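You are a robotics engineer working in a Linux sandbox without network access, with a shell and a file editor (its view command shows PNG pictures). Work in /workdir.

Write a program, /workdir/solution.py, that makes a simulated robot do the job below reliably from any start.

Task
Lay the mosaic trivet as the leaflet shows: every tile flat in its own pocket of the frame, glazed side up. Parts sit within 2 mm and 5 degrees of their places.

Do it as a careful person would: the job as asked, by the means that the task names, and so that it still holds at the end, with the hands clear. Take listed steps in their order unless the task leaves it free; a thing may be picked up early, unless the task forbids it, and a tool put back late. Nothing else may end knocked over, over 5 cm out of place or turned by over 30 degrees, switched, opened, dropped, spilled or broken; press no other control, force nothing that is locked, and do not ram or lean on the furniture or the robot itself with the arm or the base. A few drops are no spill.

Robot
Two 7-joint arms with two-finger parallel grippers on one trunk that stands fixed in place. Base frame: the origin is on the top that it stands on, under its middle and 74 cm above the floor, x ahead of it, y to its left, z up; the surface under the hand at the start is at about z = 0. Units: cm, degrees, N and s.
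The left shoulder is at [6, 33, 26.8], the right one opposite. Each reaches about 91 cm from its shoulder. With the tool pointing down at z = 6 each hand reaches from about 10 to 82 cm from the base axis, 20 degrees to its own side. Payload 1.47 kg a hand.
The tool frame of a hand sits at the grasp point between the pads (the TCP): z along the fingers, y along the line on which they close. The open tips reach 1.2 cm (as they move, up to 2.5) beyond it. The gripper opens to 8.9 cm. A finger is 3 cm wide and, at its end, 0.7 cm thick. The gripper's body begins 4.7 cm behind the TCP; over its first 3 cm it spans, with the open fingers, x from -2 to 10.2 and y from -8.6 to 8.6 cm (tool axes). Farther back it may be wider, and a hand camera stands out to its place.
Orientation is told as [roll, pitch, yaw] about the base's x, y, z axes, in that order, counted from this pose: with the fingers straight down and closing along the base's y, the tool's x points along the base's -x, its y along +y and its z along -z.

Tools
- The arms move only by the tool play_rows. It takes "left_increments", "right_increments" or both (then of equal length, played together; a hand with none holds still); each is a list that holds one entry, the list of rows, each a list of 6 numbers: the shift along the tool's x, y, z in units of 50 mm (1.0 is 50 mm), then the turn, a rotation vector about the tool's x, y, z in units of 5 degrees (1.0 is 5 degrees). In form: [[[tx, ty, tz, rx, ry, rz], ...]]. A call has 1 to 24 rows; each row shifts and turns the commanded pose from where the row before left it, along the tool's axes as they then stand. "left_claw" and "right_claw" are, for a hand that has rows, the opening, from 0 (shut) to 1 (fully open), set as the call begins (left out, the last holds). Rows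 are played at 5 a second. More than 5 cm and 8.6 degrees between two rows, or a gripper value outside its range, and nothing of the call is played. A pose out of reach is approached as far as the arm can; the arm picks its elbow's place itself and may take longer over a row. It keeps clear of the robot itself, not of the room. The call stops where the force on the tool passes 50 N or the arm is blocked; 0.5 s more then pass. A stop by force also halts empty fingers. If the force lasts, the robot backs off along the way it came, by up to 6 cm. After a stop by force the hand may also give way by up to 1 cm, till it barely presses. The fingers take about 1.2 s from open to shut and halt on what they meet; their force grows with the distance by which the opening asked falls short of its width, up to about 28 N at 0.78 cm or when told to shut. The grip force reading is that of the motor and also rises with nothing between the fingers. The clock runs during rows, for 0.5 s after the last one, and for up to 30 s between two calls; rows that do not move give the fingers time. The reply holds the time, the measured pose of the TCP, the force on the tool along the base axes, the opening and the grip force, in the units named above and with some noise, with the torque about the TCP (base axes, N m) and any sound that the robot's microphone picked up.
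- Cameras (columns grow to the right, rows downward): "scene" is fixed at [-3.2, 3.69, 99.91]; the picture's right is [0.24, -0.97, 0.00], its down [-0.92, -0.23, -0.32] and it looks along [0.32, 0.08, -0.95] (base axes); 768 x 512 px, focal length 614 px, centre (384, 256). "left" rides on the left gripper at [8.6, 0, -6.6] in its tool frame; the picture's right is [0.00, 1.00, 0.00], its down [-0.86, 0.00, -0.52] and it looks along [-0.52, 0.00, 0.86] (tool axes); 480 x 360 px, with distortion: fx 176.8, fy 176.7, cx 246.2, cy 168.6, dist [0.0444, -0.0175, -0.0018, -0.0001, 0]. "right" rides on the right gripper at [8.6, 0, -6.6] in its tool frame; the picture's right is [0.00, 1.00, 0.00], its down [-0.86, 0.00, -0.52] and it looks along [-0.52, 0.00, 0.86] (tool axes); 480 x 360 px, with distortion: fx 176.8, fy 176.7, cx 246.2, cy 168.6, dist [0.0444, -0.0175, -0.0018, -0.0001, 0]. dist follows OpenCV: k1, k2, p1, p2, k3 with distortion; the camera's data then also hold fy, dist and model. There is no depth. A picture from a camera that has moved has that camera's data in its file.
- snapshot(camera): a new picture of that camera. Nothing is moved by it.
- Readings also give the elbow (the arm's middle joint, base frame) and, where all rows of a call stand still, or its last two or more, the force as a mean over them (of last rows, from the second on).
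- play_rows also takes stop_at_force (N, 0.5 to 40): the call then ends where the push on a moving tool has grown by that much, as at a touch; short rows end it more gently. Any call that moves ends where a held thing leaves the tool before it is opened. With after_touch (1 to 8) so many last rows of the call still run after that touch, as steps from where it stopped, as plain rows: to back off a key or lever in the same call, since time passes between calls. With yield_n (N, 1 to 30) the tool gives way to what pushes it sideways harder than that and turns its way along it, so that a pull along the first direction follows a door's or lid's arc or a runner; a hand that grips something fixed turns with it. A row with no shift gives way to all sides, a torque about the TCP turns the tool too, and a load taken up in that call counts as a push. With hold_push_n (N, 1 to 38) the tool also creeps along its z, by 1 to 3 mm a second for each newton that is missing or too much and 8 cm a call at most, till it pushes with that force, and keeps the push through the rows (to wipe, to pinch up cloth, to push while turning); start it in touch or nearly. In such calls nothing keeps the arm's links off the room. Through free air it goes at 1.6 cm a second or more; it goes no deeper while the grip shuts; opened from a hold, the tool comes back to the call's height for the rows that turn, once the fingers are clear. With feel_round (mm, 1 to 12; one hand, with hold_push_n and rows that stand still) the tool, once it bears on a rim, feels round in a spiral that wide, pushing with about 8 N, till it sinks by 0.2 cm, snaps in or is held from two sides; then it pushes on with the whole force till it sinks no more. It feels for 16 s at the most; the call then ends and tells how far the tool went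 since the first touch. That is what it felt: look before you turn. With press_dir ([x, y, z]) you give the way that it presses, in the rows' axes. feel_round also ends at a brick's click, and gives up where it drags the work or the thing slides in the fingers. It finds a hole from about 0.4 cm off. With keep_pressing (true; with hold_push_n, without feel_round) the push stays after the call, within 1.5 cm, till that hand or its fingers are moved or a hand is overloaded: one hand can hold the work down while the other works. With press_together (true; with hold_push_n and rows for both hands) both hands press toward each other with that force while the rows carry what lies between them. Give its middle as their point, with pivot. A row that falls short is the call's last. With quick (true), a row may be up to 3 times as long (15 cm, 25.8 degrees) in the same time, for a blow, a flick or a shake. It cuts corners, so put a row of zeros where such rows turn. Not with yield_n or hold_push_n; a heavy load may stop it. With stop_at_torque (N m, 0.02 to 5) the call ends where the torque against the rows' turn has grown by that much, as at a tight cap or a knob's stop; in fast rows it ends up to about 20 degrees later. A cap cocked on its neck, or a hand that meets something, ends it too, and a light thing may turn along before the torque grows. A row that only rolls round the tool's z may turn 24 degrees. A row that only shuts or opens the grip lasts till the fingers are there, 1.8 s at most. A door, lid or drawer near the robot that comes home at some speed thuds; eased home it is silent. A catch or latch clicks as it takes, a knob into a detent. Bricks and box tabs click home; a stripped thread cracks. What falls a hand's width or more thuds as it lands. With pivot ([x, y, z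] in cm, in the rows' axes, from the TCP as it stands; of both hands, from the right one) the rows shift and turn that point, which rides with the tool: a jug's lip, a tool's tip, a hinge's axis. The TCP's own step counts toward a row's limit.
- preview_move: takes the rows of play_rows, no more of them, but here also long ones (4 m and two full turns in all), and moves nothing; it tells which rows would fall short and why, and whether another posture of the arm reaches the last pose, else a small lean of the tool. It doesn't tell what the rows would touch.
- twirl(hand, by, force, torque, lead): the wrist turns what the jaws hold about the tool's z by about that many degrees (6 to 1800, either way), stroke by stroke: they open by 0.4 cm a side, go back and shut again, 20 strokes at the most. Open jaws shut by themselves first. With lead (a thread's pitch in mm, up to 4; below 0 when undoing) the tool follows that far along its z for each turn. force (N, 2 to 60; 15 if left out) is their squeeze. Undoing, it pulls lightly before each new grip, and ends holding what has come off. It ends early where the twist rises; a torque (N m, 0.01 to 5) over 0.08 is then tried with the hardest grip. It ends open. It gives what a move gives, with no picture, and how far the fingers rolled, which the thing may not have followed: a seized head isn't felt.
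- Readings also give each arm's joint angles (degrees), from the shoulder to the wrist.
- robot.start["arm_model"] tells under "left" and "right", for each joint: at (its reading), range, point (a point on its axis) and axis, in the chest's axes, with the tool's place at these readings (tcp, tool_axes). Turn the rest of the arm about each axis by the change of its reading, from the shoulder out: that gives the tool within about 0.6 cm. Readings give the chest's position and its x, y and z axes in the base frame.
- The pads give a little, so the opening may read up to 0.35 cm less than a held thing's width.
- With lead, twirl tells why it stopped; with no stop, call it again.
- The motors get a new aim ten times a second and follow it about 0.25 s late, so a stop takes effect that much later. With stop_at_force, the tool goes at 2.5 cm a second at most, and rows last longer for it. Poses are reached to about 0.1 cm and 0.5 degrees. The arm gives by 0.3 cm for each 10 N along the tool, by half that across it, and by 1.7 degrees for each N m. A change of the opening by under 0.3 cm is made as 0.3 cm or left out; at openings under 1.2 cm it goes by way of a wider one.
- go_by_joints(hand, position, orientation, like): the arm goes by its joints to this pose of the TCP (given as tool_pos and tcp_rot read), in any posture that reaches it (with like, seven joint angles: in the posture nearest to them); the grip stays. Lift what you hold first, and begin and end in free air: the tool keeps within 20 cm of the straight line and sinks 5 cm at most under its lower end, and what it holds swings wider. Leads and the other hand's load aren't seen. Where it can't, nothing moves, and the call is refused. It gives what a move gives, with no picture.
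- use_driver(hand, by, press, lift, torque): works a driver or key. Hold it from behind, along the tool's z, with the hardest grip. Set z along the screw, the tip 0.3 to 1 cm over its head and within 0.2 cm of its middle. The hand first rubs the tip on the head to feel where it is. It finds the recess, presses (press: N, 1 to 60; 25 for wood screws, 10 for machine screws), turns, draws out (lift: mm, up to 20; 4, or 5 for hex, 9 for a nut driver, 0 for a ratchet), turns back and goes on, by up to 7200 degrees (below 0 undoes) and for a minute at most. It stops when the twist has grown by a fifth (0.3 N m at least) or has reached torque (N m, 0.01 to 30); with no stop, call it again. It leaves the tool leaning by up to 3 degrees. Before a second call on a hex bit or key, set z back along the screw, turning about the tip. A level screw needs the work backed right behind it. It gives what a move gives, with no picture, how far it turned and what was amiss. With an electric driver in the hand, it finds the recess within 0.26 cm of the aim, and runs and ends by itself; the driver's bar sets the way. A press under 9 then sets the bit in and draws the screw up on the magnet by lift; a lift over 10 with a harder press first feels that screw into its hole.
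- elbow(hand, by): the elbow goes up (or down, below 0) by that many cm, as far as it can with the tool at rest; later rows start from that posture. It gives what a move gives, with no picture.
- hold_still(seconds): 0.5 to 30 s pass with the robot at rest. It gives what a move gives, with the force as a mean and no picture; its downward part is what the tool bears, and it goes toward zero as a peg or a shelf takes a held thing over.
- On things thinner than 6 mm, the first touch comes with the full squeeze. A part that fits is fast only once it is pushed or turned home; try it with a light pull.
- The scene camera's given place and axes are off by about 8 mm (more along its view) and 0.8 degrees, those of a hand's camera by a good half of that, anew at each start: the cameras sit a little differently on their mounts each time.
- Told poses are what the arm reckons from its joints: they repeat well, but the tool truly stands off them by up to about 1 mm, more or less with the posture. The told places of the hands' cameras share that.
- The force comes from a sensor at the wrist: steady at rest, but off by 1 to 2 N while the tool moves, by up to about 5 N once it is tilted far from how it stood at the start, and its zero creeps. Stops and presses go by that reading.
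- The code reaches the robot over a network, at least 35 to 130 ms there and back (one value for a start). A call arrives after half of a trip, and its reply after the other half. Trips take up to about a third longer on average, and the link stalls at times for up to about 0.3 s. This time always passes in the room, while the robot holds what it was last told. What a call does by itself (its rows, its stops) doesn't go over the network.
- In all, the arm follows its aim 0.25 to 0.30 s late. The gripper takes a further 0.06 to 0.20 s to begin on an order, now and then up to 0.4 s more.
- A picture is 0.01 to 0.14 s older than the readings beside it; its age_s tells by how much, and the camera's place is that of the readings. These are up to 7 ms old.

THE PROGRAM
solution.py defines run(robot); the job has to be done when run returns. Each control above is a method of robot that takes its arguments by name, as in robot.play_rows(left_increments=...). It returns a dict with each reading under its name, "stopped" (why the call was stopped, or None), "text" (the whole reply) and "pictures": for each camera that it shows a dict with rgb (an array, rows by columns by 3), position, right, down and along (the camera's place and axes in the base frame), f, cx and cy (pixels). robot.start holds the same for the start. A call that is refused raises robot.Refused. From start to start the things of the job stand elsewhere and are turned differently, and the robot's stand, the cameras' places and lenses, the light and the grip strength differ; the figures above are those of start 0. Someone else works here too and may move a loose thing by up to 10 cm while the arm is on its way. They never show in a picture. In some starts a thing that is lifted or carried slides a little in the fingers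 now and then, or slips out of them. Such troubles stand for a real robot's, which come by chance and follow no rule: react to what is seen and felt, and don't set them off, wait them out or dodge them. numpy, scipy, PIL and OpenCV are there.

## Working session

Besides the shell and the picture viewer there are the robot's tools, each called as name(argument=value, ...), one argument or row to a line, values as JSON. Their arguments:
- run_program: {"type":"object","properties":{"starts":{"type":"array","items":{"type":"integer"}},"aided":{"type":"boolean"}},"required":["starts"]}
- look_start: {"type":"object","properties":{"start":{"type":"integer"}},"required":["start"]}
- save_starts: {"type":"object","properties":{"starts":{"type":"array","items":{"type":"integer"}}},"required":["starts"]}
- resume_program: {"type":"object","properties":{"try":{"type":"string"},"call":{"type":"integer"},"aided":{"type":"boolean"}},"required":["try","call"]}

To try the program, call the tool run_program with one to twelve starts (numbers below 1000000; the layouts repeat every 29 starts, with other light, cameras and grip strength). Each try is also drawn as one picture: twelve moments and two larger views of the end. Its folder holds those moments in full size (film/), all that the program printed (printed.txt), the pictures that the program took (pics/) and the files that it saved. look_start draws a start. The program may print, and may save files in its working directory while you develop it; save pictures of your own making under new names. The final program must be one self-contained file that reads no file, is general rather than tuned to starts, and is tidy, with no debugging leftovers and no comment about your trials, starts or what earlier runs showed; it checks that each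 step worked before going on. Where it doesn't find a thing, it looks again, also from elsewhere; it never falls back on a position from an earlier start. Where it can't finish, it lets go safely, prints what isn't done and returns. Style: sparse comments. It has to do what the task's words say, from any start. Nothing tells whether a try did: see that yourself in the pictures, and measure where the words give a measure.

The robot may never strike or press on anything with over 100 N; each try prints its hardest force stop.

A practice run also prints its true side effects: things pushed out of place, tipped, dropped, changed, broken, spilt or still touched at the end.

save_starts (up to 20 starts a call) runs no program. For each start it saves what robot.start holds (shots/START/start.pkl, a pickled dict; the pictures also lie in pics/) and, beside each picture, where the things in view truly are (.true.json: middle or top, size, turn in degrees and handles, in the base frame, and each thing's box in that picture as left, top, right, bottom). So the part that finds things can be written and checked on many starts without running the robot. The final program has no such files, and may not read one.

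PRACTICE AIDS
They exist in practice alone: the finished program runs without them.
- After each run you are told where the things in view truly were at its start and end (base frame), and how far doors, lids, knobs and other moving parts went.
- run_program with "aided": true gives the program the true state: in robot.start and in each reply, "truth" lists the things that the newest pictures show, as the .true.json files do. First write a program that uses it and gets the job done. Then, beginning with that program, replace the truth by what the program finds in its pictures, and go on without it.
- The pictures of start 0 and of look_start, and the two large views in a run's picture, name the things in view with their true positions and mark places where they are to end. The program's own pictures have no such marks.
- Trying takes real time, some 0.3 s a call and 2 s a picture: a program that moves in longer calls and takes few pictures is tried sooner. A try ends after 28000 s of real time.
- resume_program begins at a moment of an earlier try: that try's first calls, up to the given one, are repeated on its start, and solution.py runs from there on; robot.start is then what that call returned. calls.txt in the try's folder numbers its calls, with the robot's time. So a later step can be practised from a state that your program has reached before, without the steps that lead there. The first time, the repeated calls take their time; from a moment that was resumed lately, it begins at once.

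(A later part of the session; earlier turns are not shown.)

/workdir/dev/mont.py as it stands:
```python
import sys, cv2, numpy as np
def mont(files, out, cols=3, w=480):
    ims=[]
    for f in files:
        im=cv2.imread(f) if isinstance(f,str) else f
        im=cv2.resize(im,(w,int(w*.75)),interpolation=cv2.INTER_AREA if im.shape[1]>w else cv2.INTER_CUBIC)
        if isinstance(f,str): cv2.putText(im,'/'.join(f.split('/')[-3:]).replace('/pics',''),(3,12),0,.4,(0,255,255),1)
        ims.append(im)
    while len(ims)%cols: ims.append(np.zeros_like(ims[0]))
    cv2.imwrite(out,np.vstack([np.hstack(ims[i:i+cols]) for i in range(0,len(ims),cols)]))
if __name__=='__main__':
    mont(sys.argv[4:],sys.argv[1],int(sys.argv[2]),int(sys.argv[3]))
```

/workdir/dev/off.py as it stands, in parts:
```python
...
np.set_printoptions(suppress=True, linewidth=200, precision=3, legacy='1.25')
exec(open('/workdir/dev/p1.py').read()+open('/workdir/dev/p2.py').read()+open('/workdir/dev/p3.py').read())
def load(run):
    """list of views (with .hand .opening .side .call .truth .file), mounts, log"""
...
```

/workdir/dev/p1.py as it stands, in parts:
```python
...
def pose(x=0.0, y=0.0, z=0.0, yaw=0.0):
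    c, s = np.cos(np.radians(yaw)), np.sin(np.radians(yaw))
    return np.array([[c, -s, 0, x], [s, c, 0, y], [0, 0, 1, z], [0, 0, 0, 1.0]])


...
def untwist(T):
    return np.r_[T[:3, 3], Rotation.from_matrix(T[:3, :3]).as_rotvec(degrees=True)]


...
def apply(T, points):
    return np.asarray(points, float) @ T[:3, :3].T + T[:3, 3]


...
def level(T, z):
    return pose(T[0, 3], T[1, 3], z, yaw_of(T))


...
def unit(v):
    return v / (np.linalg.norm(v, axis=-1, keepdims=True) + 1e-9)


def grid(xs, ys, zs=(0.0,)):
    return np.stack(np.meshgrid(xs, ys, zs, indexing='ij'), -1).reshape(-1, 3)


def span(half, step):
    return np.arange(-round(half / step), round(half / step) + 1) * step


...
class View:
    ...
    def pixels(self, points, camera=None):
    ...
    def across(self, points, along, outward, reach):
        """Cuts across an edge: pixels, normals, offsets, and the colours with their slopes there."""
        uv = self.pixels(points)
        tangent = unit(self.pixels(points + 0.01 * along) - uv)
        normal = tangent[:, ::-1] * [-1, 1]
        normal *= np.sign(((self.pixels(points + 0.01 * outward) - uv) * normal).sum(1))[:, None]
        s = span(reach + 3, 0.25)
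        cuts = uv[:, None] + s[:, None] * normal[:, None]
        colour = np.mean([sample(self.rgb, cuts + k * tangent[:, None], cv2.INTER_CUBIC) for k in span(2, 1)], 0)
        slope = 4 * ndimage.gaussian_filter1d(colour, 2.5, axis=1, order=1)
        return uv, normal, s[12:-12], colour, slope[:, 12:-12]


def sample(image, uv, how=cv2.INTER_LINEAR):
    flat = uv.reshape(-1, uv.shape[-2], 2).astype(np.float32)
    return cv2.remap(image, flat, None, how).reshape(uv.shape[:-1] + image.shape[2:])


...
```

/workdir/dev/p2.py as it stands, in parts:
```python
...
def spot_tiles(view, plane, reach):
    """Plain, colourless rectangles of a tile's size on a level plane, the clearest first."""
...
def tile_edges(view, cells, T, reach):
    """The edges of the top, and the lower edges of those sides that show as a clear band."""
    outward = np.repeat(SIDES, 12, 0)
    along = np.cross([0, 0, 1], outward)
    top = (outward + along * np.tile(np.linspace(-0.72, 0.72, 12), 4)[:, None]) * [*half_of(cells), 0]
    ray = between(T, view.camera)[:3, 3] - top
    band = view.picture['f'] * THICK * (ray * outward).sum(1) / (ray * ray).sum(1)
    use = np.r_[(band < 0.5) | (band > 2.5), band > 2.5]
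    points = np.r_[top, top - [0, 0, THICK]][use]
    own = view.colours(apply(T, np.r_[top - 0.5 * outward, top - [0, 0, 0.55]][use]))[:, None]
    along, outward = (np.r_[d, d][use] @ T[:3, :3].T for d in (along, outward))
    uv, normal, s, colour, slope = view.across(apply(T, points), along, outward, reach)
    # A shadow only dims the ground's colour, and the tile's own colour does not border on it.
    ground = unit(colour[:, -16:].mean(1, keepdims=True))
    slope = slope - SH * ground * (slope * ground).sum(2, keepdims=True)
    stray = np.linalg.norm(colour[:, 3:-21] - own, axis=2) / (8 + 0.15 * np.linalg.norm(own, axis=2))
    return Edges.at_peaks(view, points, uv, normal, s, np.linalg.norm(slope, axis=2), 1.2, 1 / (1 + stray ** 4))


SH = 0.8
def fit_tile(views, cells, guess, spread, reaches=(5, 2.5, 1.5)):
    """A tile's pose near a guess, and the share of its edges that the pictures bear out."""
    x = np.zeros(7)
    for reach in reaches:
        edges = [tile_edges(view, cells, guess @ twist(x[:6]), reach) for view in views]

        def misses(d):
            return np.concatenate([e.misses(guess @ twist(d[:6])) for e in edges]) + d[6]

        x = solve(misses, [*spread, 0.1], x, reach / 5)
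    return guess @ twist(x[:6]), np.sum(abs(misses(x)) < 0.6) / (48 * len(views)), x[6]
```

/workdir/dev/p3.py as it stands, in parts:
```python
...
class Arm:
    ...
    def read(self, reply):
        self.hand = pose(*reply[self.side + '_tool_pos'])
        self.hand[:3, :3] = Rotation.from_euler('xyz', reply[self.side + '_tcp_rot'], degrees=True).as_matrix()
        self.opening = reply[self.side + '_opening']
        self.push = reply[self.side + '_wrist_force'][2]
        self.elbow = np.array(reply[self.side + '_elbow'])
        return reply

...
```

```bash
cd /workdir && python - <<'E'
s=open('dev/p1.py').read()
s=s.replace("gaussian_filter1d(colour, 2.5,","gaussian_filter1d(colour, 3,")
open('dev/p1.py','w').write(s)
s=open('dev/p2.py').read()
s=s.replace('''    # A shadow only dims the ground's colour, and the tile's own colour does not border on it.
    ground = unit(colour[:, -16:].mean(1, keepdims=True))
    slope = slope - SH * ground * (slope * ground).sum(2, keepdims=True)
''','''    # Unlike a shadow's edge, a tile's edge changes the hue and borders on the tile's own colour.
    slope = slope - SH * slope.mean(2, keepdims=True)
''').replace("colour[:, 3:-21]","colour[:, 1:-23]").replace("(8 + 0.15","(6 + 0.15")
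open('dev/p2.py','w').write(s)
E
cat > /tmp/t.py <<'E'
exec(open('/workdir/dev/off.py').read())
ims=[]
for run in ('010_start21','010_start28','010_start32','010_start35'):
    V,M,log=load(run)
    for v in V:
        if abs(v.hand[2,3]-6.8)<.3:
            t=spot_tiles(v,level(v.hand,1.4)@pose(-7.9),2)[0]
            if t.light>60: continue
            tr=min(v.truth,key=lambda x:np.hypot(*(x['centre'][:2]-t.pose[:2,3])))
            out=[]
            for SH in (0,.4,.6,.75):
                T,q,g=fit_tile([v],t.cells,t.pose,[1,1,.001,.001,.001,10],(7,3,1.5))
                out+=[np.r_[T[:2,3]-tr['centre'][:2],q,g].round(2)]
            print(v.side,tr['name'][:12],*out)
E
python /tmp/t.py
```

```text
left large black  [ 0.03  0.11  1.   -0.33] [ 0.03  0.11  1.   -0.34] [ 0.03  0.11  1.   -0.34] [ 0.03  0.12  1.   -0.35]
right oblong black [ 0.03 -0.11  0.96 -0.39] [ 0.03 -0.11  0.96 -0.39] [ 0.03 -0.11  0.96 -0.39] [ 0.03 -0.12  0.94 -0.37]
right oblong black [ 0.02 -0.13  0.85 -0.37] [ 0.02 -0.12  0.92 -0.4 ] [ 0.01 -0.13  0.98 -0.4 ] [ 0.01 -0.13  0.96 -0.39]
left large black  [ 0.11 -0.14  0.62 -0.18] [ 0.11 -0.14  0.67 -0.22] [ 0.1  -0.12  0.77 -0.32] [ 0.1  -0.13  0.81 -0.29]
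right oblong black [-0.05  0.08  0.98 -0.46] [-0.06  0.08  1.   -0.45] [-0.06  0.08  1.   -0.43] [-0.07  0.07  1.   -0.4 ]
right small grey t [-0.03  0.09  1.   -0.31] [-0.03  0.09  1.   -0.31] [-0.03  0.09  1.   -0.3 ] [-0.03  0.09  1.   -0.3 ]
right oblong black [-0.03  0.07  0.98 -0.37] [-0.03  0.07  1.   -0.38] [-0.03  0.07  1.   -0.4 ] [-0.03  0.07  1.   -0.42]
left large black  [-0.03 -0.1   0.67 -0.1 ] [-0.03 -0.09  0.85 -0.26] [-0.03 -0.08  0.85 -0.32] [-0.03 -0.08  0.96 -0.36]
right small grey t [-0.02  0.1   1.   -0.14] [-0.02  0.1   1.   -0.13] [-0.02  0.1   1.   -0.11] [-0.02  0.1   1.   -0.07]
right large black  [ 0.01  0.14  0.62 -0.1 ] [ 0.    0.14  0.65 -0.13] [-0.01  0.13  0.67 -0.17] [-0.09  0.15  0.73 -0.18]
right oblong black [-0.04  0.12  0.56 -0.25] [-0.03  0.12  0.54 -0.25] [-0.03  0.11  0.58 -0.25] [-0.03  0.11  0.6  -0.23]
right oblong black [ 0.05  0.02  0.81 -0.42] [ 0.04  0.02  0.77 -0.42] [ 0.04  0.01  0.77 -0.42] [ 0.04  0.01  0.73 -0.39]
left large black  [ 0.08 -0.14  0.77 -0.16] [ 0.08 -0.14  0.83 -0.24] [ 0.07 -0.13  0.85 -0.32] [ 0.07 -0.13  0.85 -0.34]
right oblong black [-0.09 -0.1   0.85 -0.43] [-0.1  -0.09  0.88 -0.43] [-0.1  -0.09  0.96 -0.43] [-0.12 -0.09  0.96 -0.4 ]
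right large black  [-0.13 -0.08  0.79 -0.44] [-0.13 -0.08  0.81 -0.46] [-0.13 -0.08  0.9  -0.47] [-0.13 -0.09  0.75 -0.45]
```

```bash
cd /workdir && cut -c1-150 runs/007_start0/printed.txt | head -70; python - <<'E'
import pickle
s,log=pickle.load(open('/workdir/runs/010_start35/log.pkl','rb'))
seen={}
for n,k,r in log:
    if isinstance(r,dict):
        for t in r.get('truth',[]):
            if 'tile' not in t['name'] or 'tray' in t['name']: seen[t['name']]=t
print(seen)
E
```

```text
 [0 0 0] [0 0 0] -> [ 0.   -0.13 -0.08] err [ 0.   -0.13 -0.08] [-0.2  0.1  0. ] 5.9
 [0 0 0] [0 0 0] -> [-0.01 -0.1  -0.06] err [-0.01 -0.1  -0.06] [0.1 0.1 0.1] 6.7
 [0 0 0] [0 0 0] -> [-0.01 -0.1  -0.06] err [-0.01 -0.1  -0.06] [0.  0.1 0.1] 8.6
x [0.04 0.   0.  ] [0 0 0] -> [ 0.09 -0.08 -0.04] err [ 0.05 -0.08 -0.04] [0.  0.1 0.1] 9.4
x [0.08 0.   0.  ] [0 0 0] -> [ 0.08 -0.07 -0.03] err [-0.   -0.07 -0.03] [0.  0.1 0.1] 10.2
x [0.12 0.   0.  ] [0 0 0] -> [ 0.08 -0.07 -0.03] err [-0.04 -0.07 -0.03] [0.1 0.1 0.1] 11.1
x [0.16 0.   0.  ] [0 0 0] -> [ 0.18 -0.03 -0.05] err [ 0.02 -0.03 -0.05] [0.1 0.1 0.1] 11.9
x [0.2 0.  0. ] [0 0 0] -> [ 0.18 -0.03 -0.05] err [-0.02 -0.03 -0.05] [0.  0.1 0.1] 12.8
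x [0.24 0.   0.  ] [0 0 0] -> [ 0.18 -0.03 -0.05] err [-0.06 -0.03 -0.05] [0.1 0.1 0.1] 13.6
x [0.28 0.   0.  ] [0 0 0] -> [ 0.3   0.   -0.04] err [ 0.02  0.   -0.04] [0.1 0.1 0.1] 14.5
x [0.24 0.   0.  ] [0 0 0] -> [ 0.3  -0.01 -0.04] err [ 0.06 -0.01 -0.04] [0.  0.1 0.1] 15.3
x [0.2 0.  0. ] [0 0 0] -> [ 0.18 -0.03 -0.05] err [-0.02 -0.03 -0.05] [0.  0.1 0.1] 16.2
x [0.16 0.   0.  ] [0 0 0] -> [ 0.19 -0.02 -0.04] err [ 0.03 -0.02 -0.04] [0.1 0.1 0.1] 17.0
x [0.12 0.   0.  ] [0 0 0] -> [ 0.19 -0.02 -0.05] err [ 0.07 -0.02 -0.05] [0.  0.1 0.1] 17.9
x [0.08 0.   0.  ] [0 0 0] -> [ 0.1  -0.04  0.07] err [ 0.02 -0.04  0.07] [0.1 0.1 0.1] 18.7
x [0.04 0.   0.  ] [0 0 0] -> [ 0.1  -0.04  0.06] err [ 0.06 -0.04  0.06] [0.  0.1 0.1] 19.6
x [0. 0. 0.] [0 0 0] -> [-0.01 -0.08  0.04] err [-0.01 -0.08  0.04] [0.1 0.1 0.1] 20.4
y [0.   0.04 0.  ] [0 0 0] -> [-0.01 -0.08  0.04] err [-0.01 -0.12  0.04] [0.1 0.1 0.1] 21.2
y [0.   0.08 0.  ] [0 0 0] -> [-0.02 -0.01  0.02] err [-0.02 -0.09  0.02] [0.  0.1 0.1] 22.1
y [0.   0.12 0.  ] [0 0 0] -> [-0.02 -0.01  0.03] err [-0.02 -0.13  0.03] [0.1 0.1 0.1] 22.9
y [0.   0.16 0.  ] [0 0 0] -> [0.05 0.15 0.01] err [ 0.05 -0.01  0.01] [0.1 0.1 0.1] 23.8
y [0.  0.2 0. ] [0 0 0] -> [0.05 0.14 0.02] err [ 0.05 -0.06  0.02] [0.1 0.1 0.1] 24.6
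y [0.   0.24 0.  ] [0 0 0] -> [0.05 0.14 0.02] err [ 0.05 -0.1   0.02] [0.1 0.1 0.1] 25.5
y [0.   0.28 0.  ] [0 0 0] -> [0.02 0.23 0.04] err [ 0.02 -0.05  0.04] [0.  0.1 0.1] 26.3
y [0.   0.24 0.  ] [0 0 0] -> [0.02 0.22 0.04] err [ 0.02 -0.02  0.04] [0.1 0.1 0.1] 27.2
y [0.  0.2 0. ] [0 0 0] -> [ 0.04  0.09 -0.01] err [ 0.04 -0.11 -0.01] [0.  0.1 0.1] 28.0
y [0.   0.16 0.  ] [0 0 0] -> [0.04 0.11 0.  ] err [ 0.04 -0.05  0.  ] [0.1 0.1 0.1] 28.9
y [0.   0.12 0.  ] [0 0 0] -> [0.04 0.1  0.  ] err [ 0.04 -0.02  0.  ] [0.  0.1 0.1] 29.7
y [0.   0.08 0.  ] [0 0 0] -> [0.06 0.04 0.04] err [ 0.06 -0.04  0.04] [0.1 0.1 0.1] 30.6
y [0.   0.04 0.  ] [0 0 0] -> [0.05 0.05 0.03] err [0.05 0.01 0.03] [0.1 0.1 0.1] 31.4
y [0. 0. 0.] [0 0 0] -> [-0.02 -0.09  0.02] err [-0.02 -0.09  0.02] [0.1 0.1 0.1] 32.2
yaw [0 0 0] [0.  0.  0.2] -> [-0.02 -0.09  0.01] err [-0.02 -0.09  0.01] [ 0.   0.1 -0.1] 33.1
yaw [0 0 0] [0.  0.  0.4] -> [-0.02 -0.09  0.01] err [-0.02 -0.09  0.01] [ 0.1  0.1 -0.3] 33.9
yaw [0 0 0] [0.  0.  0.6] -> [-0.02 -0.09  0.01] err [-0.02 -0.09  0.01] [ 0.1  0.1 -0. ] 34.8
yaw [0 0 0] [0.  0.  0.8] -> [-0.02 -0.09  0.01] err [-0.02 -0.09  0.01] [ 0.1  0.1 -0.2] 35.6
yaw [0 0 0] [0. 0. 1.] -> [-0.02 -0.09  0.  ] err [-0.02 -0.09  0.  ] [0.  0.1 0.1] 36.5
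yaw [0 0 0] [0.  0.  0.8] -> [-0.02 -0.08  0.01] err [-0.02 -0.08  0.01] [ 0.1  0.1 -0.2] 37.3
yaw [0 0 0] [0.  0.  0.6] -> [-0.02 -0.09  0.  ] err [-0.02 -0.09  0.  ] [ 0.1  0.1 -0. ] 38.2
yaw [0 0 0] [0.  0.  0.4] -> [-0.02 -0.09  0.  ] err [-0.02 -0.09  0.  ] [0.1 0.1 0.2] 39.0
yaw [0 0 0] [0.  0.  0.2] -> [-0.03 -0.09  0.  ] err [-0.03 -0.09  0.  ] [ 0.1  0.1 -0.1] 39.9
yaw [0 0 0] [0. 0. 0.] -> [-0.03 -0.09  0.  ] err [-0.03 -0.09  0.  ] [0.1 0.1 0.1] 40.7
up [0. 0. 1.] [0 0 0] -> [ 0.05 -0.11  0.96] err [ 0.05 -0.11 -0.04] [0.1 0.1 0.1] 41.5
dn [0. 0. 0.] [0 0 0] -> [ 0.05 -0.09 -0.02] err [ 0.05 -0.09 -0.02] [0.  0.1 0.1] 42.4
up [0.03 0.   1.  ] [0 0 0] -> [ 0.03 -0.07  0.97] err [ 0.   -0.07 -0.03] [0.1 0.1 0.1] 43.2
dn [0.03 0.   0.  ] [0 0 0] -> [ 0.   -0.05 -0.05] err [-0.03 -0.05 -0.05] [0.  0.1 0.1] 44.1
up [0.06 0.   1.  ] [0 0 0] -> [ 0.07 -0.06  1.01] err [ 0.01 -0.06  0.01] [0.1 0.1 0.2] 44.9
dn [0.06 0.   0.  ] [0 0 0] -> [ 0.1  -0.06 -0.02] err [ 0.04 -0.06 -0.02] [0.  0.1 0.1] 45.8
up [0.09 0.   1.  ] [0 0 0] -> [ 0.14 -0.05  0.98] err [ 0.05 -0.05 -0.02] [0.1 0.1 0.2] 46.6
dn [0.09 0.   0.  ] [0 0 0] -> [ 0.06 -0.09  0.01] err [-0.03 -0.09  0.01] [0.  0.1 0.1] 47.5
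up [0.12 0.   1.  ] [0 0 0] -> [ 0.19 -0.07  0.98] err [ 0.07 -0.07 -0.02] [0.1 0.1 0.1] 48.3
dn [0.12 0.   0.  ] [0 0 0] -> [ 0.13 -0.04  0.01] err [ 0.01 -0.04  0.01] [0.  0.1 0.1] 49.2
up [0. 0. 1.] [0 0 0] -> [ 0.03 -0.11  0.99] err [ 0.03 -0.11 -0.01] [0.1 0.1 0.1] 50.1
dnslow [0. 0. 0.] [0 0 0] -> [ 0.02 -0.06 -0.06] err [ 0.02 -0.06 -0.06] [0.  0.1 0.1] 52.6
up [0.   0.03 1.  ] [0 0 0] -> [-0.02 -0.08  1.02] err [-0.02 -0.11  0.02] [0.1 0.1 0.1] 53.4
dnslow [0.   0.03 0.  ] [0 0 0] -> [ 0.05 -0.03 -0.02] err [ 0.05 -0.06 -0.02] [0.  0.1 0.1] 55.9
up [0.   0.06 1.  ] [0 0 0] -> [ 0.03 -0.02  1.04] err [ 0.03 -0.08  0.04] [0.1 0.1 0.2] 56.7
dnslow [0.   0.06 0.  ] [0 0 0] -> [0.03 0.01 0.03] err [ 0.03 -0.05  0.03] [0.  0.1 0.1] 59.2
up [0.   0.09 1.  ] [0 0 0] -> [-0.02  0.06  1.05] err [-0.02 -0.03  0.05] [0.1 0.1 0.1] 60.0
dnslow [0.   0.09 0.  ] [0 0 0] -> [0.05 0.03 0.08] err [ 0.05 -0.06  0.08] [0.  0.1 0.1] 62.5
up [0.   0.12 1.  ] [0 0 0] -> [0.01 0.05 1.01] err [ 0.01 -0.07  0.01] [0.1 0.1 0.1] 63.3
dnslow [0.   0.12 0.  ] [0 0 0] -> [0.03 0.08 0.03] err [ 0.03 -0.04  0.03] [0.  0.1 0.1] 65.8
stair [0. 0. 1.] [0 0 0] -> [ 0.03 -0.07  1.04] err [ 0.03 -0.07  0.04] [0.1 0.1 0.2] 66.6
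stair [0.   0.   0.85] [0 0 0] -> [ 0.04 -0.05  0.92] err [ 0.04 -0.05  0.07] [0.1 0.1 0.1] 67.4
stair [0.  0.  0.7] [0 0 0] -> [ 0.01 -0.04  0.75] err [ 0.01 -0.04  0.05] [0.1 0.1 0.1] 68.3
stair [0.   0.   0.55] [0 0 0] -> [ 0.02 -0.03  0.62] err [ 0.02 -0.03  0.07] [0.1 0.1 0.1] 69.2
stair [0.  0.  0.4] [0 0 0] -> [ 0.03 -0.06  0.42] err [ 0.03 -0.06  0.02] [0.  0.1 0.1] 70.0
stair [0.   0.   0.25] [0 0 0] -> [ 0.02 -0.07  0.32] err [ 0.02 -0.07  0.07] [0.  0.1 0.1] 70.8
stair [0.  0.  0.1] [0 0 0] -> [ 0.01 -0.08  0.07] err [ 0.01 -0.08 -0.03] [0.  0.1 0.1] 71.7
stair [ 0.    0.   -0.05] [0 0 0] -> [ 0.01 -0.05 -0.02] err [ 0.01 -0.05  0.03] [0.  0.1 0.1] 72.5
stair [ 0.   0.  -0.2] [0 0 0] -> [ 0.04 -0.07 -0.13] err [ 0.04 -0.07  0.07] [0.  0.1 0.1] 73.4
{'trivet frame': {'name': 'trivet frame', 'centre': [36.0, 10.0, 1.1], 'size': [18.8, 21.8, 2.1], 'yaw': -90.0, 'tilt': 0, 'foot_top_z': [0.0, 2.1]}}
```

```bash
cd /workdir && grep -l tray shots/*/pics/*.true.json | head -3; python - <<'E'
import json,glob
seen={}
for f in sorted(glob.glob('/workdir/shots/*/pics/*.true.json')):
    d=json.load(open(f))
    for t in (d if isinstance(d,list) else d.get('things',[])):
        if 'tray' in t['name'] or 'tile' not in t['name']: seen.setdefault((t['name'],str(t['size'])),t)
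for v in seen.values(): print(v)
E
sed -n 70,140p runs/007_start0/printed.txt | cut -c1-170
```

```text
{'name': 'trivet frame', 'centre': [36.0, 15.0, 1.1], 'size': [18.8, 21.8, 2.1], 'yaw': -90.0, 'tilt': 0, 'foot_top_z': [0.0, 2.1], 'box': [211, 30, 328, 153]}
stair [ 0.   0.  -0.2] [0 0 0] -> [ 0.04 -0.07 -0.13] err [ 0.04 -0.07  0.07] [0.  0.1 0.1] 73.4
stair [ 0.    0.   -0.35] [0 0 0] -> [ 0.02 -0.08 -0.38] err [ 0.02 -0.08 -0.03] [0.  0.1 0.1] 74.2
stair2 [ 0. -0.  1.] [0 0 0] -> [-0.01 -0.09  1.03] err [-0.01 -0.09  0.03] [0.1 0.1 0.1] 75.2
stair2 [ 0.02 -0.02  0.85] [0 0 0] -> [ 0.   -0.07  0.91] err [-0.02 -0.05  0.06] [0.  0.1 0.1] 76.0
stair2 [ 0.04 -0.04  0.7 ] [0 0 0] -> [ 0.07 -0.06  0.8 ] err [ 0.03 -0.02  0.1 ] [0.1 0.1 0.1] 76.9
stair2 [ 0.06 -0.06  0.55] [0 0 0] -> [ 0.13 -0.15  0.57] err [ 0.07 -0.09  0.02] [0.  0.1 0.1] 77.7
stair2 [ 0.08 -0.08  0.4 ] [0 0 0] -> [ 0.12 -0.15  0.46] err [ 0.04 -0.07  0.06] [0.  0.1 0.1] 78.6
stair2 [ 0.1  -0.1   0.25] [0 0 0] -> [ 0.12 -0.17  0.24] err [ 0.02 -0.07 -0.01] [0.  0.1 0.1] 79.4
stair2 [ 0.12 -0.12  0.1 ] [0 0 0] -> [ 0.12 -0.17  0.14] err [-0.   -0.05  0.04] [0.  0.1 0.1] 80.2
stair2 [ 0.14 -0.14 -0.05] [0 0 0] -> [ 0.13 -0.17  0.05] err [-0.01 -0.03  0.1 ] [0.  0.1 0.1] 81.1
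stair2 [ 0.16 -0.16 -0.2 ] [0 0 0] -> [ 0.16 -0.25 -0.19] err [-0.   -0.09  0.01] [0.1 0.1 0.1] 82.0
stair2 [ 0.18 -0.18 -0.35] [0 0 0] -> [ 0.2  -0.23 -0.3 ] err [ 0.02 -0.05  0.05] [0.1 0.1 0.1] 82.8
```

```bash
cd /workdir && python - <<'E'
s=open('dev/p2.py').read()
s=s.replace("SH = 0.8\n","").replace("slope - SH * slope","slope - 0.55 * slope").replace("reaches=(5, 2.5, 1.5)","reaches=(7, 3, 1.5)").replace("/ (48 * len(views)), x[6]","/ (48 * len(views))")
s+='''def spot_trays(view, plane):
    """Large patches of a strong colour other than wood: (pose of the rim's top, half sizes)."""
    step = 0.3
    xs, ys = span(30, step), span(60, step)
    uv = view.pixels(apply(plane, grid(xs, ys).reshape(len(xs), len(ys), 3)))
    flat = sample(view.rgb, uv)
    mask = (flat[..., 1:].max(2) > 1.3 * flat[..., 0] + 6) & (sample(view.seen, uv) > 0.99)
    trays = []
    for outline in cv2.findContours(ndimage.binary_opening(mask).T.astype(np.uint8), cv2.RETR_EXTERNAL, 1)[0]:
        if cv2.contourArea(outline) * step ** 2 > 250:
            (i, j), size, yaw = cv2.minAreaRect(outline)
            trays.append((plane @ pose(xs[0] + i * step, ys[0] + j * step, 0, yaw), np.array(size) * step / 2))
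    return trays


'''
open('dev/p2.py','w').write(s)
E
cat > /tmp/t.py <<'E'
exec(open('/workdir/dev/off.py').read())
ims=[]
for run in ('010_start21','010_start28','010_start32','010_start35'):
    V,M,log=load(run)
    for v in V:
        if v.hand[2,3]>19:
            print(run,v.side,v.hand[2,3],[(untwist(T)[[0,1,5]].round(1),h.round(2)) for T,h in spot_trays(v,level(M['left'][1],1.2))])
            ims.append(v.file)
mont(ims[:12],'/workdir/v/m.png',3,480)
E
python /tmp/t.py
```

```text
010_start21 left 26.09 [(array([34.5, 35.9, 90.4]), array([13.2 , 13.05])), (array([ 35. , -15.5,  90.4]), array([13.35, 13.2 ]))]
010_start21 left 20.44 [(array([34.7, 36.1,  0.4]), array([13.2 , 13.05]))]
010_start21 right 20.44 [(array([ 34.7, -16. ,  90.4]), array([13.2, 13.2]))]
010_start28 left 25.89 [(array([34.6, 35.4,  0.1]), array([13.31, 13.34])), (array([ 34.8, -17.6,  83.5]), array([13.69, 13.52]))]
010_start28 left 20.45 [(array([34.8, 35.9,  0.1]), array([13.3 , 13.32]))]
010_start28 right 20.38 [(array([ 35. , -17.6,  83.5]), array([13.53, 13.5 ]))]
010_start32 left 26.17 [(array([34.6, 45.6, 90. ]), array([13.35, 13.35])), (array([34.3, -6. , 83.6]), array([13.52, 13.52]))]
010_start32 left 20.42 [(array([34.7, 45.9, -0. ]), array([13.2 , 13.35]))]
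010_start32 right 20.38 [(array([34.2, -6. , 82.9]), array([13.41, 13.32]))]
010_start35 left 25.85 [(array([34.5, 35.6, -0. ]), array([13.2 , 13.35])), (array([ 34.7, -16.9,  87. ]), array([13.54, 13.41]))]
010_start35 left 20.49 [(array([34.7, 36. , -0. ]), array([13.05, 13.2 ]))]
010_start35 right 20.38 [(array([ 34.7, -17.2,  87. ]), array([13.54, 13.47]))]
```

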